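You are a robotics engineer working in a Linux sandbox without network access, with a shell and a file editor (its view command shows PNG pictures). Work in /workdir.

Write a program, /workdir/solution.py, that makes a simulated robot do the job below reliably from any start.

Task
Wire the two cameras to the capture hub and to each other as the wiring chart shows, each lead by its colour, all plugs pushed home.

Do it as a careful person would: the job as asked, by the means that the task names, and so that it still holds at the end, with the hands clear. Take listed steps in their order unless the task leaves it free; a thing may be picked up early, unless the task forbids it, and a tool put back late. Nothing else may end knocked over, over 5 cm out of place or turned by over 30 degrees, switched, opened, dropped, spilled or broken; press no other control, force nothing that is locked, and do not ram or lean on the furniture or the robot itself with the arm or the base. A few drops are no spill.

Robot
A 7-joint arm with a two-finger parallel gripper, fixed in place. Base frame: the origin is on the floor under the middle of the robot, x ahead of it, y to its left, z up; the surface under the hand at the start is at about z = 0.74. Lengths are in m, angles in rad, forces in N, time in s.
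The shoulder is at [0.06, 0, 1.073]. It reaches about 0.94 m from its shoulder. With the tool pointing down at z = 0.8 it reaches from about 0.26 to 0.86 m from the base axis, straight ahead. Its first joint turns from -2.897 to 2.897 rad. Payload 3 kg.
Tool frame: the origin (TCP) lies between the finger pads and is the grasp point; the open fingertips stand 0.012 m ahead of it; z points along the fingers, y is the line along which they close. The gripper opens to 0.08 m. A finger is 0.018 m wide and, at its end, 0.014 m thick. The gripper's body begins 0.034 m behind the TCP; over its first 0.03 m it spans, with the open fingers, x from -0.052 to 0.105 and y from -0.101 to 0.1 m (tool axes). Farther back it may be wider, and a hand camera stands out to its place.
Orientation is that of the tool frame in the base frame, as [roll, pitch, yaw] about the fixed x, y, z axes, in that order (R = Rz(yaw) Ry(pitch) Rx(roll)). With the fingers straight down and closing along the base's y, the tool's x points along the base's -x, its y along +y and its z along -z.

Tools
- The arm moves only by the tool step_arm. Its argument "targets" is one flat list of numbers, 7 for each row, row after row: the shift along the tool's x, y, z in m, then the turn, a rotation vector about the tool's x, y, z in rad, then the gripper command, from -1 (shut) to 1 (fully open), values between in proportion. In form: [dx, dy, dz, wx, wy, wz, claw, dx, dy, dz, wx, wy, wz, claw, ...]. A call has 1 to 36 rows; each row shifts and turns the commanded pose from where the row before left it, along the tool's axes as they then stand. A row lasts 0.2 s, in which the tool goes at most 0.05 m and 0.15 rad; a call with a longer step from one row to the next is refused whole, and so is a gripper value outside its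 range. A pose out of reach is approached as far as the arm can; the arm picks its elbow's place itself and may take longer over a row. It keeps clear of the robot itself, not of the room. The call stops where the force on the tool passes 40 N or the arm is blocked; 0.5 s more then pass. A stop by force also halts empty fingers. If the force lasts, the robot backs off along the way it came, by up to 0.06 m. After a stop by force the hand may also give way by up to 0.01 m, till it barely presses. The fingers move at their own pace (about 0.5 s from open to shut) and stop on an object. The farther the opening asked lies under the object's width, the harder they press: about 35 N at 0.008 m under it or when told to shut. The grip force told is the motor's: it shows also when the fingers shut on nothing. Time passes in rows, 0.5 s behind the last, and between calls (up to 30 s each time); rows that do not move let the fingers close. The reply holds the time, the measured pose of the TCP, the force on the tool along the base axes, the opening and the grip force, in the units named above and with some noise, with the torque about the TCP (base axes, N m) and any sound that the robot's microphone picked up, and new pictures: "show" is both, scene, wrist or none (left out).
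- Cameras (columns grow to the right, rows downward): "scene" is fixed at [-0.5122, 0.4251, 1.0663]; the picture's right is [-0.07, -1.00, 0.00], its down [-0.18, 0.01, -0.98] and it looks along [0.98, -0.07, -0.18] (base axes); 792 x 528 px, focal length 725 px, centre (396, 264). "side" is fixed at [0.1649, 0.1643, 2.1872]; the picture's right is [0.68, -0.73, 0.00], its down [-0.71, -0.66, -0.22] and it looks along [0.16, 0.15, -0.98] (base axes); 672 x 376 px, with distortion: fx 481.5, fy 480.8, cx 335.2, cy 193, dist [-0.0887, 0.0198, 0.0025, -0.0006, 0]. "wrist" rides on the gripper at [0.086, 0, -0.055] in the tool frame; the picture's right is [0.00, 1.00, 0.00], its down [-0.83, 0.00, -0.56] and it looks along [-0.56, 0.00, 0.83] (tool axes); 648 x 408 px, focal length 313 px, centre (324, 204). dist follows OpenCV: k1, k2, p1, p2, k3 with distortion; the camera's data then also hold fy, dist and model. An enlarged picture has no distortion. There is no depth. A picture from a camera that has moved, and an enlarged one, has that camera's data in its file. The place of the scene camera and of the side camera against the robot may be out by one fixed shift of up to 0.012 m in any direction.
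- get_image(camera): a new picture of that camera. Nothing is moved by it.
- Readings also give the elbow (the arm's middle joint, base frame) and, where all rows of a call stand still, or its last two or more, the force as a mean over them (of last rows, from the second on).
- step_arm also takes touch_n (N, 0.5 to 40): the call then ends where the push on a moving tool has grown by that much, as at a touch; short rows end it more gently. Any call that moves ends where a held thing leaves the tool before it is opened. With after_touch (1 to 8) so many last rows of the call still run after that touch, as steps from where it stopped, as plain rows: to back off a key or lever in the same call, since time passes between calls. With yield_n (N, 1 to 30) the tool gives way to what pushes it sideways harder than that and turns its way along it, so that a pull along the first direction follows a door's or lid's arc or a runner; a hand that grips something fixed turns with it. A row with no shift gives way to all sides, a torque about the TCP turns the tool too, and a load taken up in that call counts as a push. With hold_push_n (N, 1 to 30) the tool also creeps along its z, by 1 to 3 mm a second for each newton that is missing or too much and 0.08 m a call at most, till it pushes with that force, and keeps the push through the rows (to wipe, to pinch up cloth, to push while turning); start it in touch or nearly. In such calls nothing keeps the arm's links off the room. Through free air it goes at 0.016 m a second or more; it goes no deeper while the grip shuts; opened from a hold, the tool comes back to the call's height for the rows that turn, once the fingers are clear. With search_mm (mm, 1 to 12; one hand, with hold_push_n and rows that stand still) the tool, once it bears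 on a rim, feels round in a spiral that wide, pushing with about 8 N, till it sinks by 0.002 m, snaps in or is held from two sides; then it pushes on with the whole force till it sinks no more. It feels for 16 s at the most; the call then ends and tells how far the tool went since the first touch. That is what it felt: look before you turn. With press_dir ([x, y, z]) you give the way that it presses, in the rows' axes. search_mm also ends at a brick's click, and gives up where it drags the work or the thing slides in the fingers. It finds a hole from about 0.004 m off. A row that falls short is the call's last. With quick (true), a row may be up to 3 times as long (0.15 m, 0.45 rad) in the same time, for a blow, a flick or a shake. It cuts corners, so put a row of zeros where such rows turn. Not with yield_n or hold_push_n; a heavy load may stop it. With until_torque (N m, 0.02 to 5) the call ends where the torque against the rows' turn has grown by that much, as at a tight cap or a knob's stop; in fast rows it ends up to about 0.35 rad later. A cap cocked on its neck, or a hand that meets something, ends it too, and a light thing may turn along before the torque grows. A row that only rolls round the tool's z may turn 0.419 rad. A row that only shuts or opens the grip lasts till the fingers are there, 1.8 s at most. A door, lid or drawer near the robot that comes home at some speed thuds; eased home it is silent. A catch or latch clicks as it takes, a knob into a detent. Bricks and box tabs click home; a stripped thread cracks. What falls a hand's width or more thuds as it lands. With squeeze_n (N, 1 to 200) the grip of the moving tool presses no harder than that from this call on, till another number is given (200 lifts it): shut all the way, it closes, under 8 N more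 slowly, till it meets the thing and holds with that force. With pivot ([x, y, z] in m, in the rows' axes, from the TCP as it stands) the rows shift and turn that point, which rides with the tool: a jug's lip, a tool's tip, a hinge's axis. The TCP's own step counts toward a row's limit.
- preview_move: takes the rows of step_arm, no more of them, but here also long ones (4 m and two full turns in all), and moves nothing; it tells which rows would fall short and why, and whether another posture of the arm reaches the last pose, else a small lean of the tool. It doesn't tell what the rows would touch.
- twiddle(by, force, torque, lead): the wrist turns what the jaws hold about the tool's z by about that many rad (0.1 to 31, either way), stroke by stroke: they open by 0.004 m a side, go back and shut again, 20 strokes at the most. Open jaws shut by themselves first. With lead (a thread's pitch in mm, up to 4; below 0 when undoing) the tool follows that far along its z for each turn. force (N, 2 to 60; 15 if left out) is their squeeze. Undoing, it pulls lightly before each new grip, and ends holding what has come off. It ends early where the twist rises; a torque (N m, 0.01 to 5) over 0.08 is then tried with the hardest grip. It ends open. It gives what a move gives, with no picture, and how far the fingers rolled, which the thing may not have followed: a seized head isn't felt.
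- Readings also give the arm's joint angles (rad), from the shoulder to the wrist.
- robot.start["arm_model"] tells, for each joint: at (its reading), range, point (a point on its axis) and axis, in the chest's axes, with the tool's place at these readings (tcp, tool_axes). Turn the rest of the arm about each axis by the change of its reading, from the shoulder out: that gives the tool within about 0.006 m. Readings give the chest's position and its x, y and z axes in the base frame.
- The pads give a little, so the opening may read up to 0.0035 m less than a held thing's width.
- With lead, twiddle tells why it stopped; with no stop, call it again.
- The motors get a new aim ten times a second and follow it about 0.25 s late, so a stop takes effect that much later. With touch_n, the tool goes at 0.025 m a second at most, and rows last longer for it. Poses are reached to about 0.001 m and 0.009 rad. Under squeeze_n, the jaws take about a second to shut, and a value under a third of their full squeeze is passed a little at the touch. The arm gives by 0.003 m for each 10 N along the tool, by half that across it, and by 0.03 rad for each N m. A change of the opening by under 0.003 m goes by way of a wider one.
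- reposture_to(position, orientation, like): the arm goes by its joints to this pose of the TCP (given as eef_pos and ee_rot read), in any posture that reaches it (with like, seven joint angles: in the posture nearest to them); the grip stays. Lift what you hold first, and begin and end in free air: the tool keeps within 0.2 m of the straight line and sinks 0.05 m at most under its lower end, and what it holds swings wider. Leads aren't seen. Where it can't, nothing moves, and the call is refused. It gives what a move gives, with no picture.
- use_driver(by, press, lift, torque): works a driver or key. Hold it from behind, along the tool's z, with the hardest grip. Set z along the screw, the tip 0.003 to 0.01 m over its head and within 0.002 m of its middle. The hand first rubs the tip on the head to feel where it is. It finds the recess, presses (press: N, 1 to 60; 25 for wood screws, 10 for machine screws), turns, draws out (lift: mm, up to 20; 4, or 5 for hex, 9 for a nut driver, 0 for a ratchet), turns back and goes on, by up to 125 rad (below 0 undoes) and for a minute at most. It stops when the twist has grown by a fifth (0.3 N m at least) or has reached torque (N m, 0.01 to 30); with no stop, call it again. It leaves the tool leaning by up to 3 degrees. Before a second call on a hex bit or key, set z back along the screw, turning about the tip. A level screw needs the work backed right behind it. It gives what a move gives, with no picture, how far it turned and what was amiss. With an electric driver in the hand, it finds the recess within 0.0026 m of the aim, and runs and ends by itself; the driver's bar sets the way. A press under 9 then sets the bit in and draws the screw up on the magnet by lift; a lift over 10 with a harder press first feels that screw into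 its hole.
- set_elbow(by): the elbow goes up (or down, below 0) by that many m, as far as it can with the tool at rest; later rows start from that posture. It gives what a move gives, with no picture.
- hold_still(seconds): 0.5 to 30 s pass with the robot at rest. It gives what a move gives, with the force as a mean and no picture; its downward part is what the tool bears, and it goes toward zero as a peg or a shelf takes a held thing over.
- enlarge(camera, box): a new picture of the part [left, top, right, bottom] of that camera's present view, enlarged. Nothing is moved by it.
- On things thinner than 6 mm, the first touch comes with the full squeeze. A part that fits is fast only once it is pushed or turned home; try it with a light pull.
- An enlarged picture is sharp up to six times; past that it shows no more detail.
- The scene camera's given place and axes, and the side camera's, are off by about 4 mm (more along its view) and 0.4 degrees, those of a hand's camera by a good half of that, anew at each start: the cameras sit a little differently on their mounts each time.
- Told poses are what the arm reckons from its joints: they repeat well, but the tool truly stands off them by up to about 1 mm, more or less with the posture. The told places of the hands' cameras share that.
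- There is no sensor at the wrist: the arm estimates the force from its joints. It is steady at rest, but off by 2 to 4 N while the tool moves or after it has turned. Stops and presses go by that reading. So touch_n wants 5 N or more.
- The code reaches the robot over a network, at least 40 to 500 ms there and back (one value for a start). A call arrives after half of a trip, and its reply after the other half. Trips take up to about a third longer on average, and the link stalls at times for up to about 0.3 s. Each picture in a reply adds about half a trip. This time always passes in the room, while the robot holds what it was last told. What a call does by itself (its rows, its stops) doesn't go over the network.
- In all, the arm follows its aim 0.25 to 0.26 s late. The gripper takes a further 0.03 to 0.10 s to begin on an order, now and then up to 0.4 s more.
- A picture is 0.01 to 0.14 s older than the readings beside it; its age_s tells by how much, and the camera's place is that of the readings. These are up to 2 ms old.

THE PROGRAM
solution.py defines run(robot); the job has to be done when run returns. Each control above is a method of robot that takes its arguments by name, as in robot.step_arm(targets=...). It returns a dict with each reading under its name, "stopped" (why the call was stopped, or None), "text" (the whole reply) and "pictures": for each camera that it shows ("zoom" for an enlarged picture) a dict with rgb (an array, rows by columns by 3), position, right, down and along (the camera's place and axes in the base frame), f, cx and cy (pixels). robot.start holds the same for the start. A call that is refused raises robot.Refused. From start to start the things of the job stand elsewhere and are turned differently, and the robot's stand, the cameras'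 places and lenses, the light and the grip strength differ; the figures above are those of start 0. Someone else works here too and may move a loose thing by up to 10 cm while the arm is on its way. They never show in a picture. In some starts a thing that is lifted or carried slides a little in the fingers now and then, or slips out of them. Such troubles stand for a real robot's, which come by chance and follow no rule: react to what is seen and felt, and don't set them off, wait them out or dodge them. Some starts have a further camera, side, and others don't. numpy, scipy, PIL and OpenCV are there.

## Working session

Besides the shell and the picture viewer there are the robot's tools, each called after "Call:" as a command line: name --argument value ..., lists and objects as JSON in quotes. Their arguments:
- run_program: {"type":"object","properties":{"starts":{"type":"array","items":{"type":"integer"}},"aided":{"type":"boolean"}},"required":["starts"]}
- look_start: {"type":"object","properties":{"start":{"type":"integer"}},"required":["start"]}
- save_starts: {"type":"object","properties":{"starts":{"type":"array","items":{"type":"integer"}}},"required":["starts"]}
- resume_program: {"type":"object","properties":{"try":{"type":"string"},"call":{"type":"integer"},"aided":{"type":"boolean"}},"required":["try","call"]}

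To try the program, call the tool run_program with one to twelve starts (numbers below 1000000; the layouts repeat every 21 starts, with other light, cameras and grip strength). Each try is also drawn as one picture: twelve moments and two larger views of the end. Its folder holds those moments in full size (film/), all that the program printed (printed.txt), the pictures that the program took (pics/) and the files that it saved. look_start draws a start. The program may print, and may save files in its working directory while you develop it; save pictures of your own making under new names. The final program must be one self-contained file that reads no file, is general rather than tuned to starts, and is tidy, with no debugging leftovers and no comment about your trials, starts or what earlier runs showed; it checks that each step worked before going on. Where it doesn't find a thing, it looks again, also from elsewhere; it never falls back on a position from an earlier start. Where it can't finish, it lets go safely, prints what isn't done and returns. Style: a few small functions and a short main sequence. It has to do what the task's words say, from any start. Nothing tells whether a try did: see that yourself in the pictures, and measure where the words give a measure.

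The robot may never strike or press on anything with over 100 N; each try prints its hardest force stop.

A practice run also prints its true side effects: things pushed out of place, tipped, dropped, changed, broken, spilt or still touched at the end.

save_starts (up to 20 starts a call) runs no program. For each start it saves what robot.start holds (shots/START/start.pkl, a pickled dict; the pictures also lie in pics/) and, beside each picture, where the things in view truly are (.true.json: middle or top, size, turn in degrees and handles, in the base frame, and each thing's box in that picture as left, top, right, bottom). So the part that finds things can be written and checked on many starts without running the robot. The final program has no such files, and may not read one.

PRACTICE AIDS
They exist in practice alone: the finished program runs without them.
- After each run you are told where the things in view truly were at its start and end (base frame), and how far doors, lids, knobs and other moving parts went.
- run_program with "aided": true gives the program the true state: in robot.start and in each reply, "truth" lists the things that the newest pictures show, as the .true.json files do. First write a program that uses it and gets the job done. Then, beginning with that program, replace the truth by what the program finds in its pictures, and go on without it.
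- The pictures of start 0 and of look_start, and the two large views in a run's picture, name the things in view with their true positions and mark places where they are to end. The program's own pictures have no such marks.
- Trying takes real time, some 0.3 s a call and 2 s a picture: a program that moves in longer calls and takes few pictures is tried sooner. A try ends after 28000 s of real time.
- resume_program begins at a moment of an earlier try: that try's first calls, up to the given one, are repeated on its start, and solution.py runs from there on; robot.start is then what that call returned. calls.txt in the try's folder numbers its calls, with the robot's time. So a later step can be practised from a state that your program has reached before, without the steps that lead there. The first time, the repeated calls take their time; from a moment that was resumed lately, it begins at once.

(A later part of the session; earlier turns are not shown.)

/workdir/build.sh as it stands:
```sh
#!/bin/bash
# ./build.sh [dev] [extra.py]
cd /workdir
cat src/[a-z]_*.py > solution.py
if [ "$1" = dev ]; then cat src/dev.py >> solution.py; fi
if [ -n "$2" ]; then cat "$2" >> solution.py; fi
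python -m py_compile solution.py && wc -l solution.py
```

```bash
cd /workdir && cat src/d_rig.py src/e_leads.py
```

```text
# ---------------------------------------------------------------- the rig and its chart

BETWEEN_FINGERS, MIDDLE_OF_PICTURE = [216, 262, 432, 398], [162, 102, 486, 306]


def rig_template(step):
    """The brightness of the devices' tops, and where it counts."""
    x, y = np.moveaxis(np.abs(lattice(np.arange(0, 0.12, step), np.arange(-0.23, 0.23, step)) + step / 2), 2, 0)
    camera, hub = y > 0.13, (y < 0.093) & (x < 0.106)
    letters = (np.abs(y - 0.18) < 0.014) & (np.abs(x - 0.05) < 0.03)
    name = (y < 0.063) & (np.abs(x - 0.035) < 0.007)
    return np.select([letters, camera, name], [0.3, 1.0, 0.7], 0.2).astype(np.float32), np.float32(camera | hub)


def match_rig(view, guess):
    """The pose near guess where the view looks most like the three devices, and the likeness."""
    image = np.log(view.grey + 10)
    for step, span, turns in ((4 * MM, 0.28, np.arange(-30, 31, 3)), (2 * MM, 0.02, np.arange(-3, 3.1, 0.5))):
        template, mask = rig_template(step)
        xs, ys = np.arange(-span, 0.12 + span, step), np.arange(-0.23 - span, 0.23 + span, step)
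        grid = lattice(xs + step / 2, ys + step / 2, [DEVICES[0, 1, 2]])[:, :, 0]
        matches = []
        for turned in (guess + pose(yaw=turn * DEG) for turn in turns):
            top = np.nan_to_num(view.at(image, place(turned, grid)), nan=np.median(image))
            scores = cv2.matchTemplate(top, template, cv2.TM_CCOEFF_NORMED, mask=mask)
            scores = np.where(scores <= 1, scores, 0)
            shift = np.array(np.unravel_index(scores.argmax(), scores.shape)) * step - span
            matches.append((compose(turned, pose(*shift)), scores.max()))
        guess, likeness = max(matches, key=lambda match: match[1])
    return guess, likeness


def find_rig(arm):
    """Looks over the bench till the devices show; sets the arm's frame on them and the camera's white."""
    for bearing in np.array([45, 20, 70, 95, 45, -5, -30]) * DEG:
        view = arm.look_from(compose(pose(yaw=bearing), pose(0.58, 0, 0.41)))
        rig, likeness = match_rig(view, compose(pose(yaw=bearing), pose(0.7)))
        if likeness > 0.75:
            bench = place(rig, block([-0.15, -0.25, 0], [-0.04, 0.25, 0], 0.01))
            white = np.array([np.nanmedian(view.at(view.rgb[..., k], bench)) for k in range(3)])
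            arm.frame, arm.white = compose(arm.frame, rig), white / white.mean()
            return
    raise Trouble("the devices are not to be seen")


def calibrate_camera(arm):
    """Finds how the wrist camera sits on its mount, from where it sees the finger pads."""
    arm.aim_jaws(30 * MM)
    starts = [pose(0, y * MM, z * MM) for y, z in product((0, -4, 4), (0, -3, 3, -6, 6))]
    for y in (0.0, 0.08, -0.08, 0.16):
        view = arm.look_from(pose(-0.2, y, TRAVEL_Z, 0, 14 * DEG), BETWEEN_FINGERS)
        pads, quality = best_fit(pad_shape(view.opening), [view], "black", view.hand,
                                 pose(*[5 * MM] * 3, *[1e-4] * 3), 4 * MM, starts, 0.9)
        if quality > 0.55:
            arm.mount_error = -local(view.hand, pads[:3])
            return
    raise Trouble("the finger pads are not to be made out")


def socket_views(arm, back):
    arm.aim_jaws(WIDE_OPEN)
    return [arm.look_from(pose(-back, device[:, 1].mean(), TRAVEL_Z), MIDDLE_OF_PICTURE) for device in DEVICES]


def locate_sockets(arm):
    """Sets the arm's frame and the camera's height exactly, by the holes of all the sockets."""
    starts = [pose(x * MM, y * MM) for x, y in product((0, -5, 5), repeat=2)]
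    for back in (45 * MM, 60 * MM, 30 * MM):
        rig, quality = best_fit([hole_shape(s) for s in SOCKETS], socket_views(arm, back), "black", pose(),
                                pose(8 * MM, 8 * MM, 3 * MM, 2 * DEG, 1e-4, 1e-4), 5 * MM, starts, 0.6)
        if quality > 0.4:
            arm.frame = compose(arm.frame, level(rig))
            arm.mount_error[2] -= rig[2]
            return
    raise Trouble("the sockets are not to be made out")


def chart_marks(view):
    """The colours of the chart's row of plug marks from left to right, if the whole row shows."""
    marks = []
    for colour, tint in by_colour(view.tints).items():
        solid = cv2.morphologyEx(np.uint8(tint > 0.5), cv2.MORPH_OPEN, np.ones((8, 5), np.uint8))
        _, _, sizes, centres = cv2.connectedComponentsWithStats(solid)
        marks += [(centre, colour) for centre, size in zip(centres, sizes) if size[2] < 20 and 9 < size[3] < 36]
    centres = np.array([centre for centre, _ in marks]).reshape(-1, 2)
    for a, b in combinations(centres, 2):
        along = (b - a) / np.linalg.norm(b - a)
        row = [mark for mark in marks if abs((mark[0] - a) @ [-along[1], along[0]]) < 4]
        colours = [colour for _, colour in sorted(row, key=lambda mark: -mark[0][0])]
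        if sorted(colours) == sorted(2 * COLOURS):
            return colours
    return []


def read_chart(arm):
    """The leads that the chart asks for."""
    for y, (x, z) in product((0, -0.06, 0.06), ((-0.02, 0.335), (0.01, 0.35), (-0.05, 0.31))):
        marks = chart_marks(arm.look_from(pose(x, y, z, 0, -22 * DEG)))
        wiring = {colour: [s for s, mark in zip(SOCKETS, marks) if mark == colour] for colour in marks}
        if wiring and all(left.kind is right.kind for left, right in wiring.values()):
            return [Lead(colour, sockets, sockets[0].kind) for colour, sockets in wiring.items()]
    raise Trouble("the chart is not to be read")


# ---------------------------------------------------------------- finding the leads

CELL = 2 * MM
BENCH_GRID = lattice(np.arange(-0.25, 0.1, CELL), np.arange(-0.53, 0.53, CELL), [BODY_HEIGHT / 2])[:, :, 0]
SURVEY_STATIONS = [pose(-0.235, 0.29, 0.27, 0, 3 * DEG), pose(-0.085, 0.16, 0.24, 0, 22 * DEG),
                   pose(-0.235, -0.02, 0.27, 0, 3 * DEG), pose(-0.085, -0.2, 0.24, 0, 22 * DEG),
                   pose(-0.235, -0.33, 0.27, 0, 3 * DEG)]
CABLE_STEP = 5 * MM
# For each colour, maps over BENCH_GRID: where the lead lies, and how high it reaches.
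Bench = namedtuple("Bench", "flat height")


def survey(arm, aside=0.0):
    """Looks over the bench from several sides and maps the leads."""
    arm.aim_jaws(WIDE_OPEN)
    stations = SURVEY_STATIONS[::1 if arm.hand[1] > 0 else -1]
    views = [arm.look_from(arm.within_reach(station + pose(y=aside))) for station in stations]
    seen = np.array([view.tints_at(BENCH_GRID) for view in views])
    weights = np.array([np.linalg.norm(BENCH_GRID - v.eye, axis=2, keepdims=True) ** -8 for v in views]) * (seen >= 0)
    flat = by_colour(np.float32((np.nan_to_num(seen) * weights).sum(0) / (weights.sum(0) + 1e-9)))
    height = {colour: np.zeros(BENCH_GRID.shape[:2]) for colour in COLOURS}
    for z in np.arange(3, 44, 4) * MM:
        for colour, there in shows(views, BENCH_GRID * [1, 1, 0] + [0, 0, z]).items():
            height[colour][there > 0.4] = z + 2 * MM
    return Bench(flat, height)


def look_up(image, points):
    """The values of a map over BENCH_GRID under these points."""
    cells = (np.asarray(points)[..., :2] - BENCH_GRID[0, 0, :2]) / CELL
    return ndimage.map_coordinates(image, np.moveaxis(cells, -1, 0), order=0)


def plug_kernel(kind, yaw):
    """Weights that favour a plug's body with a cable behind it and nothing of its colour beside it."""
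    line = np.arange(-21, 22) * CELL
    x, y, _ = np.moveaxis(local(pose(yaw=yaw), lattice(line, line, [0])[:, :, 0]), 2, 0)
    aside = np.abs(y) - kind.width / 2
    body = (np.abs(x) < 14 * MM) & (aside < -1 * MM)
    cable = (x < -15 * MM) & (x > -38 * MM) & (np.abs(y) < 2 * MM)
    flanks = (np.abs(x) < 20 * MM) & (aside > 3 * MM) & (aside < 7 * MM)
    shoulders = (np.abs(np.abs(x) - 26 * MM) < 5 * MM) & (np.abs(np.abs(y) - 8 * MM) < 2.5 * MM)
    parts = (0.8, body), (0.2, cable), (-0.3, flanks), (-0.4, shoulders)
    return np.float32(sum(weight * part / part.sum() for weight, part in parts))


def find_plugs(bench, lead, count):
    """The rough poses of up to count loose plugs of the lead, from left to right."""
    yaws = np.arange(-180, 180, 12) * DEG
    scores = np.array([cv2.filter2D(bench.flat[lead.colour], -1, plug_kernel(lead.kind, yaw)) for yaw in yaws])
    plugs = []
    while len(plugs) < count and scores.max() > 0.71:
        turn, row, column = np.unravel_index(scores.argmax(), scores.shape)
        plugs.append(pose(*BENCH_GRID[row, column], yaws[turn]))
        scores[:, (np.abs(local(plugs[-1], BENCH_GRID)[..., :2]) < [34 * MM, 12 * MM]).all(2)] = 0
    return sorted(plugs, key=lambda plug: -plug[1])


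def far_end(bench, lead):
    """Stands in for a plug that does not show: a pose whose tail is the farthest visible part of the cable."""
    there = bench.flat[lead.colour] > 0.5
    pieces = ndimage.label(ndimage.maximum_filter(there, 7))[0] * there
    if there.sum() < 40:
        raise Trouble(f"the {lead.colour} lead is not to be seen")
    cable = BENCH_GRID[pieces == np.bincount(pieces[there]).argmax()]
    end = cable[np.linalg.norm(cable - [0, np.mean([s.y for s in lead.sockets]), 0], axis=1).argmax()]
    last = cable[np.linalg.norm(cable - end, axis=1) < 20 * MM].mean(0)
    return compose(pose(*last[:2], 3 * MM, np.arctan2(*(end - last)[1::-1])), pose(TO_TAIL))


def close_views(arm, spot):
    """Three views of a spot on the bench, from different sides."""
    over = pose(max(spot[0], -0.22), spot[1], TRAVEL_Z)
    return [arm.look_from(arm.within_reach(over + pose(x * MM, y * MM))) for x, y in ((-45, 62), (-45, -62), (25, 0))]


def measure_plug(views, lead, rough):
    """The exact pose of the plug that lies near rough, or None."""
    starts = [pose(), pose(yaw=np.pi), pose(roll=0.7), pose(roll=-0.7), pose(z=6 * MM), pose(yaw=0.3), pose(yaw=-0.3),
              pose(z=3 * MM, roll=np.pi / 2)]
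    slack = pose(10 * MM, 10 * MM, 6 * MM, 3.0, 0.3, 0.8)
    plug, quality = best_fit(plug_shape(lead.kind), views, lead.colour, rough, slack, 5 * MM, starts, 0.8)
    plug[5] = wrap(plug[5], np.pi if lead.kind is DATA else np.pi / 2)
    return plug if quality > 0.4 else None


def trace_cable(views, lead, plug):
    """Poses along the cable behind a plug, CABLE_STEP apart, each facing the plug."""
    choices = lattice(np.linspace(-0.3, 0.3, 7), np.linspace(-0.25, 0.25, 9), np.linspace(-0.4, 0.4, 5)).reshape(-1, 3)
    kink, bend, slope = choices.T[:, :, None]
    path = [level(tail(plug), tail(plug)[2])]
    while len(path) < 40:
        yaws = path[-1][3] + kink + bend * (np.arange(5) + 0.5)
        ahead = path[-1][:3] + CABLE_STEP * np.stack([-np.cos(yaws), -np.sin(yaws), slope + 0 * yaws], 2).cumsum(1)
        ahead[..., 2] = np.maximum(ahead[..., 2], 2 * MM)
        scores = shows(views, ahead)[lead.colour].mean(1) - np.abs(choices) @ [0.2, 0.2, 0] - 0.1 * choices[:, 2]
        best = scores.argmax()
        if scores[best] < 0.25:
            break
        path.append(pose(*ahead[best, 0], wrap(yaws[best, 0] + bend[best, 0] / 2)))
    return path


def lying_on(views, lead, line):
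    """The colours of the other leads that lie across a line of points 1 mm apart, or hang over it."""
    seen = np.array([view.tints_at(line) for view in views])
    hidden = by_colour(((seen > 0.7).sum(1) > 1).sum(0))
    return [colour for colour in COLOURS if colour != lead.colour and hidden[colour] > 1]


def is_covered(views, lead, plug):
    spine = block([-TO_TAIL - 10 * MM, 0, 2 * MM], [BODY_LENGTH / 2 - 2 * MM, 0, 2 * MM], 1 * MM)
    return bool(lying_on(views, lead, place(plug, spine)))


def crowding(views, lead, grasp):
    """How much of the leads is in the way of fingers that come down to grasp; 1 for a cable under both tips."""
    half = grasp.opening / 2 + FINGER_THICKNESS + 3 * MM
    zone = lattice(np.arange(-11, 12, 2) * MM, np.arange(-half, half, 2 * MM), np.array([0.5, 10, 16, 22, 28]) * MM)
    under_tips = np.abs(zone[..., 1]) > grasp.opening / 2
    there = shows(views, place(level(grasp.hand, grasp.hand[2] - FINGERTIP), zone))
    taken = np.any([(there[c] > 0.6) & (under_tips | (c != lead.colour)) for c in COLOURS], 0)
    return (taken * np.where(under_tips, 1, 4) * [1, 4, 4, 2, 2]).sum() / 50
```

```bash
cd /workdir && cat src/f_plan.py src/g_work.py
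```

```text
# ---------------------------------------------------------------- choosing what to do

# plug is None where it does not show; mate_y is the y of the lead's other plug. A plug that
# is only to be shifted has clear_of: the sockets whose loop it is to leave.
Job = namedtuple("Job", "lead plug socket mate_y clear_of", defaults=[()])
# spot is the held part of the lead, a length behind the plug's middle.
Grasp = namedtuple("Grasp", "cost hand opening spot behind")


def under_loop(sockets, spot, margin):
    """Whether a spot lies within margin of where a lead will hang between these sockets."""
    return bool(sockets) and spot[0] > -0.13 - margin and sockets[1].y - margin < spot[1] < sockets[0].y + margin


def jobs_for(arm, bench, lead):
    """The lead's loose plugs, each with its socket.

    The one that pulls the cable straightest goes first, unless shifting it again and again does not help.
    """
    empty = arm.empty(lead.sockets)
    plugs = find_plugs(bench, lead, len(empty)) if lead.setbacks % 6 < 4 else []
    left, right = lead.sockets
    if len(plugs) == 2:
        jobs = [Job(lead, plugs[0], left, plugs[1][1]), Job(lead, plugs[1], right, plugs[0][1])]
        right_first = distance(home(right), plugs[0]) > distance(home(left), plugs[1])
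        return jobs[::-1] if right_first != (lead.shifts % 6 > 2) else jobs
    socket = min(empty, key=lambda s: sum(distance(home(s), plug) for plug in plugs))
    return [Job(lead, plugs[0] if plugs else None, socket, left.y + right.y - socket.y)]


def next_job(arm, leads, bench):
    """Goes on with a lead that is begun, else with the widest; a lead that holds up the work waits for the others.

    First the plugs of other leads are shifted from under its loop, each of them once.
    """
    unwired = [lead for lead in leads if arm.empty(lead.sockets)]
    lead = min(unwired, key=lambda c: (c.turns // 14, len(arm.empty(c.sockets)), c.sockets[1].y - c.sockets[0].y))
    for job in (job for other in unwired if other is not lead for job in jobs_for(arm, bench, other)):
        if job.plug is not None and under_loop(lead.sockets, job.plug, 25 * MM) and job.socket not in lead.cleared:
            lead.cleared.append(job.socket)
            return job._replace(clear_of=lead.sockets)
    return jobs_for(arm, bench, lead)[0]


def tilted_over(spot, tilt, tip_z):
    """The hand, tilted forward, with the middle of its fingertips over spot and their lowest edge at tip_z."""
    return compose(pose(spot[0], spot[1], tip_z + FINGER_WIDTH / 2 * np.sin(tilt), spot[3], -tilt), pose(z=FINGERTIP))


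def body_grasps(arm, plug, socket):
    """The ways to take a plug by its body that also serve to push it into the socket."""
    opening, unrolled = socket.kind.width + 10 * MM, pose(*plug[:5])
    for tilt, back, depth in product(np.arange(0, 25, 6) * DEG, (3 * MM, 7 * MM), (3.5 * MM, 1 * MM)):
        spot = compose(unrolled, pose(3 * MM * np.sin(tilt) - back))
        hand = tilted_over(spot, tilt, max(spot[2], BODY_HEIGHT / 2) - depth)
        pushing = compose(home(socket), compose(invert(unrolled), hand))
        stretch = max(arm.stretch(hand), arm.stretch(pushing), 0)
        if stretch < 1 and -30 * DEG < pushing[4] < 12 * DEG and arm.fits(hand, opening):
            yield Grasp(tilt / (12 * DEG) + 2 * stretch + back / (8 * MM) - depth / (3 * MM), hand, opening, spot, back)


def cable_grasps(arm, spot, behind):
    """The ways to pinch a cable at spot: best on the bench, near its plug and square to it."""
    tip_z = max(spot[2] - 7 * MM, 1.5 * MM)
    for yaw in np.arange(-120, 121, 15) * DEG:
        twist = abs(wrap(yaw - spot[3], np.pi))
        opening = 15 * MM + 22 * MM * np.tan(twist)
        hands = (tilted_over(pose(*spot[:3], yaw), tilt * DEG, tip_z) for tilt in (0, 12, 24) if twist < 58 * DEG)
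        for hand in islice((hand for hand in hands if arm.fits(hand, opening)), 1):
            cost = behind / (40 * MM) + (twist / (35 * DEG)) ** 2 - hand[4] / (24 * DEG) + tip_z / (10 * MM)
            yield Grasp(cost + abs(yaw) / np.pi, hand, opening, spot, behind)


def freest(grasps, views, lead, limit):
    """The best of the grasps that are crowded less than limit, with its crowding added to its cost; or None."""
    rated = [(grasp, crowding(views, lead, grasp)) for grasp in grasps]
    free = [grasp._replace(cost=grasp.cost + 2 * crowded) for grasp, crowded in rated if crowded < limit]
    return min(free, key=lambda grasp: grasp.cost, default=None)


def resting_places(bench, barriers, job, plug):
    """Poses where a plug could be laid, each with a cost: best near by, in the open, and on its own side."""
    side = np.sign(2 * job.socket.y - sum(socket.y for socket in job.lead.sockets))
    clutter = (barriers > 0) + sum(image * (0.4 if c == job.lead.colour else 1) for c, image in bench.flat.items())
    room = block([-36 * MM, -28 * MM, 0], [28 * MM, 28 * MM, 0], CELL)
    nearest = 30 * MM * (1 + max(job.lead.shifts - 1, 0) % 3)
    for x, y, yaw in product(np.arange(-0.2, -0.05, 0.02), np.arange(-0.42, 0.37, 0.02), np.arange(-80, 81, 20) * DEG):
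        target = pose(x, y, BODY_HEIGHT / 2, yaw)
        if nearest < distance(target, plug) < 0.22 and not under_loop(job.clear_of, target, 45 * MM):
            effort = distance(target, plug) / 0.06 + (abs(yaw - plug[3]) + abs(yaw) / 2) / (90 * DEG)
            awkward = 2 * (side * (y - job.mate_y) < 30 * MM) + max(x + 0.1, 0) / 0.02
            yield effort + awkward + look_up(clutter, place(target, room)).sum() / 25, target


def cable_needed(a, b):
    """About how much cable it takes to join two poses that face away from it."""
    chord = b[:3] - a[:3]
    bends = np.abs(wrap(np.array([a[3] + np.pi, b[3]]) - np.arctan2(chord[1], chord[0])))
    return np.linalg.norm(chord) + 25 * MM * (bends - np.sin(bends)).sum()


def laying_pose(arm, lead, plug, grasp, target):
    """The hand's pose that lays the plug at target, or None if the cable does not allow it.

    Held near the plug, the cable carries it along stiffly; held farther off, it can only tow it.
    """
    towed, (ahead, aside, _) = grasp.behind > 90 * MM, local(target, plug[:3])
    if towed and abs(aside) > ahead / 2:
        return None
    spot = compose(target, pose(-grasp.behind) if towed else compose(invert(level(plug)), level(grasp.spot)))
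    anchors = [tail(home(socket)) for socket in lead.sockets if socket in arm.seated]
    if spot[0] < -0.27 or any(cable_needed(anchor, spot) + grasp.behind > lead.kind.cable for anchor in anchors):
        return None
    flip = np.pi * round((grasp.hand[3] - grasp.spot[3]) / np.pi)
    spot[3] = grasp.hand[3] + wrap(spot[3] + flip - grasp.hand[3])
    return tilted_over(spot, -grasp.hand[4], 3 * MM)


def waypoints(route, step):
    return [hand for a, b in zip(route, route[1:]) for hand in np.linspace(a, b, int(distance(a, b) / step) + 2)[1:]]


def snags(barriers, route):
    """Whether shut fingers would catch in a barrier on this way, or wind their cable round one by crossing it."""
    footprint = block([-10 * MM, -17 * MM, -FINGERTIP], [10 * MM, 17 * MM, -FINGERTIP], 3 * MM)
    tips = np.array([place(hand, footprint) for hand in waypoints(route, 8 * MM)])
    clear_below = tips[..., 2] * (np.abs(footprint[:, :2]).max(1) > 5 * MM)
    return (look_up(barriers, tips) > clear_below).sum() > 3


def shift_route(arm, barriers, grasp, goal, high):
    """A way from a pinch to goal, or None; it draws the plug out from under what covers it first, if it can."""
    lifted = grasp.hand + pose(z=6 * MM)
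    drawn = lifted + pose(*axes(grasp.spot) @ [-50 * MM, 0, 0])
    z = 85 * MM if high else max(lifted[2] + 10 * MM, 30 * MM)
    for start in ([lifted, drawn], [lifted]):
        route = [*start, raised(start[-1], z), raised(goal, z), raised(goal, 30 * MM)]
        if (start[-1][0] > min(lifted[0] - 1 * MM, -0.24) and not snags(barriers, route[:len(start) + 2 - high])
                and all(arm.fits(hand, 4 * MM) for hand in waypoints(route, 20 * MM))):
            return route
    return None


def plan_shift(arm, bench, views, job, plug):
    """A pinch of the cable, a way, and the pose that lays the plug down again where it is easy to take.

    The way crosses neither a seated lead nor one that lies on this one, unless the job cannot do without.
    """
    lead, path = job.lead, trace_cable(views, job.lead, plug)
    fixed = [*arm.seated.values(), *lying_on(views, lead, [p[:3] for p in waypoints([plug, *path], 1 * MM)])]
    barriers = np.max([bench.height[c] * (c in fixed and c != lead.colour) for c in COLOURS], 0)
    grasps = [freest(cable_grasps(arm, path[k], TO_TAIL + k * CABLE_STEP), views, lead, 3 + 3 * lead.setbacks)
              for k in range(3, len(path), 2)]
    pairs = product(filter(None, grasps), resting_places(bench, barriers, job, plug))
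    options = sorted(((grasp.cost + cost, grasp, target) for grasp, (cost, target) in pairs), key=lambda o: o[0])
    for high in (False,) if job.clear_of else (False, True):
        for _, grasp, target in options[:8000]:
            goal = laying_pose(arm, lead, plug, grasp, target)
            route = goal is not None and shift_route(arm, barriers, grasp, goal, high)
            if route and arm.fits(goal, 30 * MM) and any(body_grasps(arm, target, job.socket)):
                return grasp, route, goal
    raise Trouble(f"there is no way to shift the {lead.colour} plug")


# ---------------------------------------------------------------- handling the leads

PARKED = pose(-0.22, 0, 0.3)


def close_on(arm, hand, opening, what):
    arm.aim_jaws(opening)
    arm.travel(hand + pose(z=28 * MM))
    if arm.feel(hand) > 5 * MM:
        raise Trouble(f"something keeps the fingers off the {what}")
    arm.jaws(0)


def let_go(arm):
    """Opens the fingers, only a little among the seated plugs, and lifts them away."""
    if arm.claw == -1:
        arm.jaws(max(arm.opening + (5 if arm.hand[0] > -50 * MM else 11) * MM, 14 * MM))
    arm.move(raised(arm.hand, max(arm.hand[2], TRAVEL_Z)))


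def shift_plug(arm, bench, views, job, plug):
    """Draws a plug out by its cable and lays it where the hand has room."""
    views = views + close_views(arm, trace_cable(views, job.lead, plug)[:20][-1])
    grasp, route, goal = plan_shift(arm, bench, views, job, plug)
    close_on(arm, grasp.hand, grasp.opening, f"{job.lead.colour} cable")
    if not 1 * MM < arm.opening < 5.5 * MM:
        raise Trouble(f"the fingers do not hold the {job.lead.colour} cable")
    arm.move(*route, pace=0.5)
    arm.feel(goal)
    let_go(arm)


def held_shape(arm, lead):
    """The shape of the held plug, rolled as the jaws' opening tells; a round tip goes in at any roll."""
    shapes = [plug_shape(lead.kind, roll * DEG) for roll in ((0,) if lead.kind is DATA else (0, 45, 90))]
    misfits = [abs(np.ptp(body[:, 1]) - PAD_GIVE - arm.opening) for body, _ in shapes]
    if min(misfits) > 1.7 * MM:
        raise Trouble(f"the fingers do not hold the {lead.colour} plug")
    return shapes[np.argmin(misfits)]


def measure_grip(arm, job, grip):
    """Holds the plug over the bench in front of its socket; tells its pose in the hand, where it may have slid."""
    colour = job.lead.colour
    starts = [pose(x * MM, 0, z * MM, 0, pitch) for pitch, x, z in product((0, 0.25, -0.25), (0, -6, 6), (0, -4))]
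    for x, y in ((-0.14, 0), (-0.16, 0.02)):
        arm.move(pose(x, job.socket.y + y, CARRY_Z - grip[2]))
        shape, views = held_shape(arm, job.lead), [arm.look(BETWEEN_FINGERS)]
        expected = compose(arm.hand, grip)
        plug, quality = fit(shape, views, colour, expected, pose(*[0.7 * MM] * 3, *[1 * DEG] * 3), 2 * MM)
        if quality < 0.75:
            slack = pose(6 * MM, 0.7 * MM, 4 * MM, 2 * DEG, 12 * DEG, 1 * DEG)
            slid = best_fit(shape, views, colour, expected, slack, 3 * MM, starts, 0.85)
            plug, quality = slid if slid[1] > quality + 0.12 else (plug, quality)
        if quality > 0.4:
            return compose(invert(arm.hand), plug) * [1, 1, 1, 1, 1, 0]
    raise Trouble(f"the {colour} plug is not to be made out in the hand")


def press(arm, rows, **options):
    """Presses the held plug toward the devices."""
    arm.step(np.zeros((rows, 6)), hold_push_n=25, press_dir=(TOOL_AXES @ axes(arm.hand)[0]).tolist(), **options)


def push_home(arm, socket, grip):
    """Sets the held plug before its socket and presses it in; tells whether it snapped home."""
    goal = compose(home(socket), invert(grip))
    if arm.stretch(goal) > 1.2 or not -32 * DEG < goal[4] < 14 * DEG:
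        raise Trouble("the plug sits askew in the fingers")
    before = goal - pose(socket.kind.tip + 10 * MM)
    above = before + pose(-10 * MM, 0, CARRY_Z - SOCKET_Z)
    arm.move(above, before)
    snaps = arm.heard.count("snap")
    arm.feel(goal - pose(socket.kind.tip + 1.5 * MM))
    press(arm, 2, search_mm=5)
    if arm.heard.count("snap") > snaps and arm.hand[0] > goal[0] - 3 * MM:
        return True
    arm.move(before, above, pace=0.4)
    return False


def plug_in(arm, job, plug, grasp):
    close_on(arm, grasp.hand, grasp.opening, f"{job.lead.colour} plug")
    held_shape(arm, job.lead)
    grip = compose(invert(arm.hand), pose(*plug[:5])) * [1, 0, 1, 0, 1, 0]
    lifted = raised(arm.hand, CARRY_Z - grip[2])
    arm.move(lifted, lifted - pose(max(lifted[0] + 60 * MM, 0)), pace=0.7)
    for _ in range(2):
        grip = measure_grip(arm, job, grip)
        if push_home(arm, job.socket, grip):
            arm.seated[job.socket] = job.lead.colour
            return let_go(arm)
    raise Trouble(f"the {job.lead.colour} plug does not go into {job.socket.device}")


def press_again(arm, socket, plug):
    """Takes a plug that sits loose in its socket by its strain relief, straightens it and presses it home."""
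    relief = compose(plug, pose(-BODY_LENGTH / 2 - FINGER_WIDTH / 2 - 2.5 * MM))
    hands = [tilted_over(pose(relief[0], socket.y), tilt * DEG, SOCKET_Z - 6 * MM) for tilt in range(0, 25, 6)]
    straight = min(hands, key=lambda hand: max(arm.stretch(hand + pose(5 * MM)), 0.3))
    close_on(arm, straight + pose(y=relief[1] - socket.y, yaw=plug[3]), 17 * MM, "loose plug")
    arm.feel(straight)
    press(arm, 24)
    let_go(arm)


def back_off(arm):
    """Lays down a plug that the hand still holds, clear of the seated leads, and lifts the hand away."""
    try:
        if arm.claw == -1 and arm.opening > 9 * MM and arm.hand[2] > 30 * MM:
            spot = pose(min(arm.hand[0], -0.185), *arm.hand[1:4])
            arm.move(spot, raised(spot, 40 * MM), pace=0.5)
            arm.feel(raised(spot, FINGERTIP + 3 * MM))
        let_go(arm)
    except (Trouble, arm.robot.Refused) as trouble:
        print(f"While backing off, {trouble}.")
        arm.jaws(arm.opening + 8 * MM)


def loose_seats(arm, tolerance):
    """Looks at the seated plugs; strikes off those that are gone, and tells the poses of those that sit loose."""
    views, loose = socket_views(arm, 45 * MM), {}
    slack = pose(8 * MM, 1 * MM, 0.15 * MM, 8 * DEG, 3 * DEG, 2 * DEG)
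    arm.heard = ""
    for socket, colour in list(arm.seated.items()):
        rolls = (0,) if socket.kind is DATA else (0, np.pi / 4)
        starts = [pose(x * MM, 0, 0, yaw) for x, yaw in product((0, -4, -8), (0, 0.15, -0.15))]
        view = min(views, key=lambda v: abs(v.eye[1] - socket.y))
        shapes = [[part - [BODY_LENGTH / 2, 0, 0] for part in plug_shape(socket.kind, roll)] for roll in rolls]
        front, quality = max((best_fit(shape, [view], colour, pose(0, socket.y, SOCKET_Z), slack, 3 * MM, starts, 0.75)
                              for shape in shapes), key=lambda found: found[1])
        if quality < 0.4:
            del arm.seated[socket]
        elif 9 * MM * abs(front[3]) - front[0] > tolerance:
            loose[socket] = compose(front, pose(-BODY_LENGTH / 2))
    return loose


def secure_seats(arm):
    """Presses home again whatever has worked loose; tells the sockets whose plugs stay loose."""
    for tolerance in (1.1 * MM, 1.5 * MM, 1.5 * MM):
        loose = loose_seats(arm, tolerance)
        if not loose:
            return []
        for socket, plug in loose.items():
            press_again(arm, socket, plug)
    return list(loose_seats(arm, 1.8 * MM))


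def can_be_taken(views, job, plug):
    """Whether a plug that is due lies free, and flat if its tip is flat."""
    lead = job.lead
    if plug is None or job.clear_of or lead.setbacks > 1 or lead.kind is DATA and abs(plug[5]) > 30 * DEG:
        return False
    return lead.shifts > 3 or not is_covered(views, lead, plug)


def do_job(arm, bench, job):
    """Plugs in the job's plug if it can be taken where it lies, else shifts it."""
    lead = job.lead
    rough = far_end(bench, lead) if job.plug is None else job.plug
    views = close_views(arm, rough)
    plug = None if job.plug is None else measure_plug(views, lead, rough)
    if plug is None and job.plug is not None and lead.setbacks < 1:
        raise Trouble(f"the {lead.colour} plug is not where it was seen")
    grasps = body_grasps(arm, plug, job.socket) if can_be_taken(views, job, plug) else []
    grasp = freest(grasps, views, lead, 2 + lead.shifts / 2)
    if grasp:
        plug_in(arm, job, plug, grasp)
    else:
        shift_plug(arm, bench, views, job, rough if plug is None else plug)
    lead.shifts, lead.setbacks = 0 if grasp or job.clear_of else lead.shifts + 1, 0


def connect_leads(arm, leads):
    """Works on one plug after the other, looking over the bench anew before each; tells the plugs that stay loose."""
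    for _ in range(70):
        job = None
        try:
            if len(arm.seated) == len(SOCKETS) or "pop" in arm.heard:
                still_loose = secure_seats(arm)
                if len(arm.seated) == len(SOCKETS):
                    return still_loose
            bench = survey(arm, (0, 0.03, -0.03)[sum(lead.setbacks for lead in leads) % 3])
            job = next_job(arm, leads, bench)
            job.lead.turns += 1
            do_job(arm, bench, job)
        except (Trouble, arm.robot.Refused) as trouble:
            print(f"Trying again: {trouble}.")
            if job and not job.clear_of:
                job.lead.setbacks += 1
            back_off(arm)
    return []


def run(robot):
    arm, loose = Arm(robot), []
    try:
        find_rig(arm)
        calibrate_camera(arm)
        locate_sockets(arm)
        loose = connect_leads(arm, read_chart(arm))
        arm.travel(PARKED)
    except (Trouble, robot.Refused) as trouble:
        print(f"Giving up: {trouble}.")
    back_off(arm)
    missing = [f"a {s.kind.name} socket of {s.device}" for s in SOCKETS if s not in arm.seated or s in loose]
    print("Not wired: " + ", ".join(missing) + "." if missing else "All ten plugs are home.")
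```

```bash
cd /workdir && cat src/dev.py tmp/off.py tmp/mkresume.py tmp/drops.py tmp/t10.py tmp/t7.py tmp/lg.sh tmp/v.py
```

```text
# ================================================================ DEV HOOKS (not part of the final program)
from collections import Counter
import pickle as _pk, time as _time, builtins as _bi, traceback as _tb
_log=open('log.txt','w'); _meta=open('views.pkl','wb'); _S={'n':0,'arm':None,'truth':{}, 'stat':Counter()}
def _f(p): return 'None' if p is None else '['+' '.join('%.1f'%v for v in np.r_[p[:3]/MM,p[3:]/DEG])+']'
def _L(*a):
    arm=_S['arm']; _bi.print('%6.1f c%d v%d'%(arm.reply['t'] if arm else 0,_S.get('calls',0),_S['n']),*a,file=_log,flush=True)
def print(*a): _L('PRINT',*a); _S['p']=_S.get('p',0)+1; (_S['p']<6 or not a[0].startswith('Try')) and _bi.print(*[str(x)[:90] for x in a])
def _truth(reply):
    T=reply.get('truth')
    if T is None: return
    T=T['things'] if isinstance(T,dict) else T
    _S['truth']=[t for t in T if 'plug' in t['name']]
def _true(colour,kind,near):
    arm=_S['arm']; out=[]
    for t in _S['truth'] or []:
        if t['name'].startswith(colour):
            p=pose(*local(arm.frame,t['centre']),wrap(np.radians(t.get('yaw',0)+90)-arm.frame[3]))
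            if abs(wrap(p[3]-near[3]))>np.pi/2: p[3]=wrap(p[3]+np.pi)
            p=compose(p,pose(-(kind.tip-10*MM)/2)); out.append((distance(p,near),p,t.get('tilt')))
    if not out: return ''
    _,p,tilt=min(out,key=lambda o:o[0]); return 'ERR %s tilt %s'%(_f((near-p)[:4]),tilt)
_vi=View.__init__
def _vinit(self,picture,arm):
    _vi(self,picture,arm); self.n=_S['n']; _S['n']+=1
    _pk.dump(dict(pic={k:v for k,v in picture.items() if k!='rgb'},hand=arm.hand,opening=arm.opening,seated=[SOCKETS.index(s) for s in arm.seated],frame=arm.frame,mount_error=arm.mount_error,white=arm.white,truth=_S['truth']),_meta); _meta.flush()
View.__init__=_vinit
class _Robot:
    def __init__(s,r): s.r=r; s.start=r.start; s.Refused=r.Refused
    def __getattr__(s,k):
        def call(**kw):
            _S['calls']=_S.get('calls',0)+1
            rep=getattr(s.r,k)(**kw); _truth(rep)
            ex=[l for l in rep['text'].split('\n') if l.startswith(('heard','stopped','the tool went')) ]
            if k=='step_arm' and (ex or rep['stopped']):
                arm=_S['arm']; arm.reply=rep
                _L('   step',_f(arm.hand),'w %.1f'%(rep['width']*1e3),'F',np.round(np.array(rep['wrist_force'])@axes(arm.frame),1),[e[:110] for e in ex] or rep['stopped'])
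            return rep
        return call
def _hook(name,fmt):
    f=globals()[name]
    def g(*a,**k):
        t=_time.process_time()
        try: r=f(*a,**k)
        except Trouble as e:
            _L(name,'TROUBLE',e); raise
        s=fmt(r,*a,**k)
        if s is not None: _L(name,s,'(%.1fs)'%(_time.process_time()-t))
        return r
    globals()[name]=g
_ai=Arm.__init__
def _ainit(self,robot): _ai(self,robot); _S['arm']=self
Arm.__init__=_ainit
_hook('match_rig',lambda r,*a:'%s %.2f'%(_f(r[0]),r[1]))
_hook('best_fit',lambda r,parts,views,colour,guess,slack,*a:(_S.update(q=r[1]),'seat %s y%.0f %s q %.2f'%(colour,guess[1]/MM,_f(r[0]-guess),r[1]) if abs(slack[2]-0.15*MM)<1e-9 else None)[1])
_hook('calibrate_camera',lambda r,arm:'%s q %.2f white %s'%(np.round(arm.mount_error/MM,1),_S['q'],np.round(arm.white,2)))
_hook('locate_sockets',lambda r,arm:'%s q %.2f'%(_f(arm.frame),_S['q']))
_hook('chart_marks',lambda r,v:' '.join(r))
_hook('find_plugs',lambda r,bench,lead,n:'%s %d: '%(lead.colour,n)+' '.join(_f(p[[0,1,2,3]]) for p in r))
_hook('far_end',lambda r,*a:_f(r))
_hook('next_job',lambda r,*a:'>>> %s %s -> %d %s'%(r.lead.colour,_f(None if r.plug is None else r.plug[:4]),SOCKETS.index(r.socket),'CLEAR' if r.clear_of else ''))
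_hook('measure_plug',lambda r,v,lead,rough:'%s q %.2f %s'%(_f(r),_S['q'],'' if r is None else _true(lead.colour,lead.kind,r)))
_hook('is_covered',lambda r,*a:'COVERED' if r else None)
_hook('trace_cable',lambda r,*a:'%d %s'%(len(r),_f(r[-1][:4])))
_hook('freest',lambda r,gs,views,lead,lim:None if lim%3==0 and lead.shifts!=2 else 'none' if r is None else None if r.behind>0.02 else '%s cost %.1f crowd %.1f'%(_f(r.hand[:5]),r.cost,crowding(views,lead,r)))
_hook('lying_on',lambda r,views,*a:str(r) if len(views)>3 else None)
_hook('plan_shift',lambda r,arm,bench,views,job,plug:(_S['stat'].update(['shift']),'%s open %.0f behind %.0f cost %.1f crowd %.1f n%d z%.0f -> %s'%(_f(r[0].hand[:5]),r[0].opening/MM,r[0].behind/MM,r[0].cost,crowding(views,job.lead,r[0]),len(r[1]),r[1][-2][2]/MM,_f(r[2][:4])))[1])
_hook('close_on',lambda r,arm,hand,*a:'off %s w %.1f'%(_f((arm.hand-hand)[:3]),arm.opening/MM))
_hook('press_again',lambda r,arm,s,p:(_S['stat'].update(['again']),str(SOCKETS.index(s)))[1])
_hook('fit',lambda r,parts,views,colour,guess,slack,*a:(_S.update(q0=r[1],q=0) if abs(slack[2]-0.7*MM)<1e-9 else None))
_hook('measure_grip',lambda r,arm,job,grip:'%s was %s q %.2f/%.2f w %.1f %s'%(_f(r[:5]),_f(grip[:5]),_S['q0'],_S['q'],arm.opening/MM,_true(job.lead.colour,job.socket.kind,compose(arm.hand,r))))
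_hook('push_home',lambda r,arm,s,grip:(_S['stat'].update(['push_'+str(r)]),'%s off %s'%(r,_f((arm.hand-compose(home(s),invert(grip)))[:5])))[1])
_hook('loose_seats',lambda r,arm,t:'%s loose %s'%(sorted(SOCKETS.index(s) for s in arm.seated),sorted(SOCKETS.index(s) for s in r)))
_run=run
def run(robot):
    try: _run(_Robot(robot))
    except Exception:
        _L(_tb.format_exc()); _bi.print(_tb.format_exc()[-900:])
    _bi.print(dict(_S['stat']))
import sys,glob,pickle,json,os; sys.path.insert(0,'/workdir/tmp')
from mont import mont
src=''.join(open(f).read() for f in sorted(glob.glob('/workdir/src/[a-z]_*.py')))
exec(compile(src,'sol','exec'))
np.set_printoptions(suppress=True,precision=2,linewidth=200)
def fmt(p): return '['+' '.join('%.1f'%v for v in np.r_[p[:3]/MM,p[3:]/DEG])+']'
def bgr(v): return np.clip(v.rgb[...,::-1],0,255).astype(np.uint8).copy()
def dots(v,pts,im=None,col=(0,255,255),r=6):
    im=bgr(v) if im is None else im
    for u in v.project(pts)[0]: cv2.circle(im,tuple(np.round(u*8).astype(int)),r,col,-1,cv2.LINE_AA,3)
    return im
def overlay(v,parts,at,im=None,col=(0,255,255)):
    return dots(v,place(at,silhouette(v,parts,at)[0]),im,col)
CC=dict(zip(COLOURS,[(0,0,255),(0,255,0),(255,80,0),(0,255,255),(255,0,255)]))
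def labels(v):
    im=np.repeat(v.grey[...,None]*0.5,3,2)
    for c,col in CC.items():
        t=by_colour(v.tints)[c]; a=np.nan_to_num(t)[...,None]; im=im*(1-a)+a*np.array(col)
        if c=='black': im[np.isnan(t)]=im[np.isnan(t)]*0.7+[40,30,0]
    return np.clip(im,0,255).astype(np.uint8)
def mapim(maps):
    im=np.zeros(BENCH_GRID.shape[:2]+(3,))+40
    for c,col in CC.items():
        a=maps[c][...,None]; im=im*(1-a)+a*np.array(col)
    return np.clip(im,0,255).astype(np.uint8)[::-1,::-1].copy()
COL='red blue yellow red blue green black black green yellow'.split()
def leads(): return {c:Lead(c,[s for s,k in zip(SOCKETS,COL) if k==c],SOCKETS[COL.index(c)].kind) for c in COLOURS}
def parse(t): v=np.array(t.split(),float); return np.r_[v[:3]*MM,v[3:]*DEG,np.zeros(6-len(v))]
class FakeArm(Arm):
    hand=None; opening=None
    def __init__(s,m):
        s.hand,s.opening,s.frame,s.mount_error,s.white=m['hand'],m['opening'],m['frame'],m['mount_error'],m['white']
        s.seated={SOCKETS[i]:COL[i] for i in m['seated']}; s.queue=[]
    def aim_jaws(s,o): pass
    def within_reach(s,h): return h
    def look_from(s,*a): return s.queue.pop(0)
class Run:
    def __init__(s,name):
        g=sorted(glob.glob('/workdir/runs/*'+name)); s.dir=g[-1]; s.meta=[]
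        with open(s.dir+'/views.pkl','rb') as f:
            while True:
                try: s.meta.append(pickle.load(f))
                except EOFError: break
        s.files=sorted([f for f in glob.glob(s.dir+'/pics/*.png') if not os.path.basename(f).startswith('000_')],key=lambda f:int(os.path.basename(f).split('_')[0]))
        s.files=s.files[len(s.files)-len(s.meta):]
    def arm(s,k): return FakeArm(s.meta[k])
    def view(s,k):
        m=s.meta[k]; return View(dict(m['pic'],rgb=cv2.imread(s.files[k])[...,::-1]),s.arm(k))
    def maps(s,k):
        a=s.arm(k); a.queue=[s.view(k+i) for i in range(5)]; return survey(a)
def save(ims,cols,name='a',scale=1):
    M=mont(ims,cols)
    if scale!=1: M=cv2.resize(M,None,fx=scale,fy=scale,interpolation=cv2.INTER_AREA)
    cv2.imwrite(f'/workdir/tmp/{name}.png',M)

def heightim(b):
    im=np.zeros(BENCH_GRID.shape[:2]+(3,))+20
    for c,col in CC.items():
        h=b.height[c]; im[h>0]=np.array(col)*(0.3+0.7*h[h>0,None]/0.045)
    return np.clip(im,0,255).astype(np.uint8)[::-1,::-1].copy()
def true_plugs(R,k):
    m=R.meta[k]; return [(t['name'].split()[0],local(m['frame'],t['centre'])) for t in m['truth'] or []]
# mkresume.py RUN viewidx 'code' -> tmp/resume.py (dev only)
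exec(open('/workdir/tmp/off.py').read())
m=Run(sys.argv[1]).meta[int(sys.argv[2])]; body=sys.argv[3] if len(sys.argv)>3 else 'print(connect_leads(arm,leads), len(arm.seated))'
open('/workdir/tmp/resume.py','w').write(f'''

def run(robot):
    robot=_Robot(robot); arm=Arm(robot); COL={COL!r}
    arm.frame=np.array({m['frame'].tolist()}); arm.mount_error=np.array({m['mount_error'].tolist()}); arm.white=np.array({m['white'].tolist()})
    arm.seated={{SOCKETS[i]:COL[i] for i in {m['seated']}}}
    leads=[Lead(c,[s for s,k in zip(SOCKETS,COL) if k==c],SOCKETS[COL.index(c)].kind) for c in dict.fromkeys(COL)]
    try:
'''+''.join('        '+l+'\n' for l in body.split('\n'))+'''    except Exception:
        _L(_tb.format_exc()); _bi.print(_tb.format_exc()[-900:])
    _bi.print(dict(_S['stat']))
''')


_R=np.random.default_rng(); _D={'n':0}
def _drop(arm,where):
    _D['n']+=1; _S['stat'].update(['DROP']); _L('DROP',where,_f(arm.hand))
    arm.jaws(arm.opening+12*MM); arm.jaws(0); raise Trouble('dropped')
_mg,_ph=measure_grip,push_home
def measure_grip(arm,job,grip):
    if _D['n']<5 and _R.random()<0.22:
        there=pose(-0.14,job.socket.y,CARRY_Z-grip[2]); arm.move(arm.hand+_R.random()*(there-arm.hand)); _drop(arm,'carry '+job.lead.colour)
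    return _mg(arm,job,grip)
def push_home(arm,socket,grip):
    if _D['n']<5 and _R.random()<0.15:
        there=compose(home(socket),invert(grip))-pose(socket.kind.tip+20*MM,0,-20*MM); arm.move(arm.hand+_R.random()*(there-arm.hand)); _drop(arm,'before %d'%SOCKETS.index(socket))
    return _ph(arm,socket,grip)
exec(open('/workdir/tmp/off.py').read())
import zlib
D=pickle.loads(zlib.decompress(open('/workdir/tmp/surveys.pkz','rb').read())); LE=leads()
yaws=np.arange(-180,180,12)*DEG
K={c:[plug_kernel(LE[c].kind,y) for y in yaws] for c in COLOURS}
rows=[]
for d in D:
    flat={c:np.float32(v)/255 for c,v in d['flat'].items()}
    for c,lead in LE.items():
        n=sum(SOCKETS.index(s) not in d['seated'] for s in lead.sockets)
        T=[p for p in d['truth'].get(c,[]) if p[2]<35*MM]
        if not n or (n==2 and d['k']%3): continue
        own=flat[c]; oth=np.minimum(sum(v for k,v in flat.items() if k!=c),1-own)
        A=np.array([cv2.filter2D(own,-1,k) for k in K[c]]); B=np.array([cv2.filter2D(oth,-1,k) for k in K[c]])
        Bp=np.array([cv2.filter2D(oth,-1,np.maximum(k,0)) for k in K[c]])
        for name,S in (('own',A),('mix',A+np.minimum(Bp*0.7,0.3)),('mix2',A+np.clip(B*0.8,0,0.35))):
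            S=S.copy(); got=[]
            for _ in range(n+1):
                t,r,q=np.unravel_index(S.argmax(),S.shape); p=pose(*BENCH_GRID[r,q],yaws[t]); e=min([distance(p,x) for x in T]+[1])
                rows.append((name,d['run'],d['k'],c,len(got)<n,e<10*MM,S.max(),A[t,r,q],p,e,len(T)>=n)); got.append(p)
                S[:,(np.abs(local(p,BENCH_GRID)[...,:2])<[34*MM,12*MM]).all(2)]=0
pickle.dump(rows,open('/workdir/tmp/rows.pkl','wb'))
for name in ('own','mix','mix2'):
    R=[r for r in rows if r[0]==name]
    tp=np.array([r[6] for r in R if r[5] and r[4]]); fp=np.array([r[6] for r in R if not r[5] and r[9]>22*MM and r[10]])
    print(name,'true',len(tp),np.sort(tp)[:14],'\n   false',len(fp),np.sort(fp)[::-1][[0,1,2,3,5,10,20,50]])
    for r in R:
        if r[4] and (not r[5] and r[10] or r[7]<0.71): print('    ',r[1][9:],r[2],r[3],'%.2f %.2f'%r[6:8],fmt(r[8][:4]),'err %.0f'%(r[9]/MM))
# t7.py RUN:surveyidx:closeidx:colour ... : dry-run plan_shift on logged scenes
exec(open('/workdir/tmp/off.py').read())
import re,time
ims=[]
def px(p): return (int((0.53-p[1])/CELL*1.2),int((0.1-p[0])/CELL*1.2))
for name in sys.argv[1:]:
    R=Run(name); L=leads(); lines=open(R.dir+'/log.txt').read().split('\n'); print('==',name)
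    for i,l in enumerate(lines):
        m=re.search(r'v(\d+) next_job >>> (\w+) \[(.*?)\] -> (\d) (\w*)',l)
        if not m: continue
        nxt=''.join(lines[i+1:i+7]).split('>>>')[0]
        if 'trace_cable' not in nxt or len(ims)>=20: continue
        k=int(m[1]); lead=L[m[2]]; rough=parse(m[3]); sock=SOCKETS[int(m[4])]
        b=R.maps(k-5); arm=R.arm(k); views=[R.view(j) for j in range(k,k+3)]
        job=[j for j in jobs_for(arm,b,lead) if j.socket==sock][0]._replace(clear_of=lead.sockets if m[5] else ())
        plug=measure_plug(views,lead,rough); t=time.time(); im=cv2.resize(mapim(b.flat),None,fx=1.2,fy=1.2)
        try:
            g,route,goal=plan_shift(arm,b,views,job,plug)
            print(k,lead.colour,m[5],is_covered(views,lead,plug),fmt(plug[:4]),fmt(g.hand[:5]),'%.0f'%(g.behind/MM),len(route),'z%.0f'%(route[-2][2]/MM),fmt(goal[:4]),'%.1fs'%(time.time()-t))
            cv2.polylines(im,[np.array([px(p) for p in route]+[px(place(goal,[0.012,0,0]))])],False,(255,255,255),1); cv2.circle(im,px(g.hand),3,(255,255,255))
        except Trouble as e: print(k,lead.colour,e,'%.1fs'%(time.time()-t))
        cv2.circle(im,px(plug),9,(255,255,255)); cv2.putText(im,'%s:%d'%(name[-2:],k),(2,14),0,0.5,(255,255,0),1); ims.append(im[20:])
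        cv2.putText(ims[-1],'%s:%d'%(name[-2:],k),(2,14),0,0.5,(255,255,0),1)
        if name.endswith('t3') and k>120: break
save(ims,2)
#!/bin/bash
# lg.sh RUN [regex]
d=$(ls -d /workdir/runs/*$1 | tail -1)
sed 's/the tool went since the first touch/went/; s/stopped in row 2: it sank and bears again[^]]*/SANK/; s/ ([0-9.]*s)$//; s/\.0\b//g; s/(the readings are from.*//; s/ 6 \([-0-9]*\) 0 0\]/ \1]/' $d/log.txt | grep -E "${2:-.}" | cut -c1-200
# v.py RUN cols scale idx...   (idx with suffix l = labels); pictures turned upright
exec(open('/workdir/tmp/off.py').read())
R=Run(sys.argv[1]); ims=[]
for a in sys.argv[4:]:
    if ':' in a: r,a=a.split(':'); R=Run(r)
    k=int(a.rstrip('lmh'))
    if a.endswith('m'): im=cv2.resize(mapim(R.maps(k).flat),None,fx=1.2,fy=1.2)
    elif a.endswith('h'): im=cv2.resize(heightim(R.maps(k)),None,fx=1.2,fy=1.2)
    else:
        v=R.view(k); im=(labels(v) if a.endswith('l') else bgr(v))[::-1,::-1].copy()
    cv2.putText(im,a,(5,22),0,0.7,(255,255,0),2); ims.append(im)
save(ims,int(sys.argv[2]),scale=float(sys.argv[3]))
```

```bash
cd /workdir && ./build.sh && ls runs | tail -30 && df -h . | tail -1 && nproc
```

```text
1039 solution.py
018_start8
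018_start9
019_start42
019_start43
019_start44
019_start46
019_start48
019_start49
019_start55
019_start62
020_start68
020_start73
020_start75
020_start77
020_start78
020_start79
020_start80
020_start81
020_start82
020_start87
020_start93
020_start95
021_start105
021_start106
021_start107
021_start109
021_start111
021_start113
021_start117
021_start124
/dev/vda        252G  5.2G   77G   7% /
2
```

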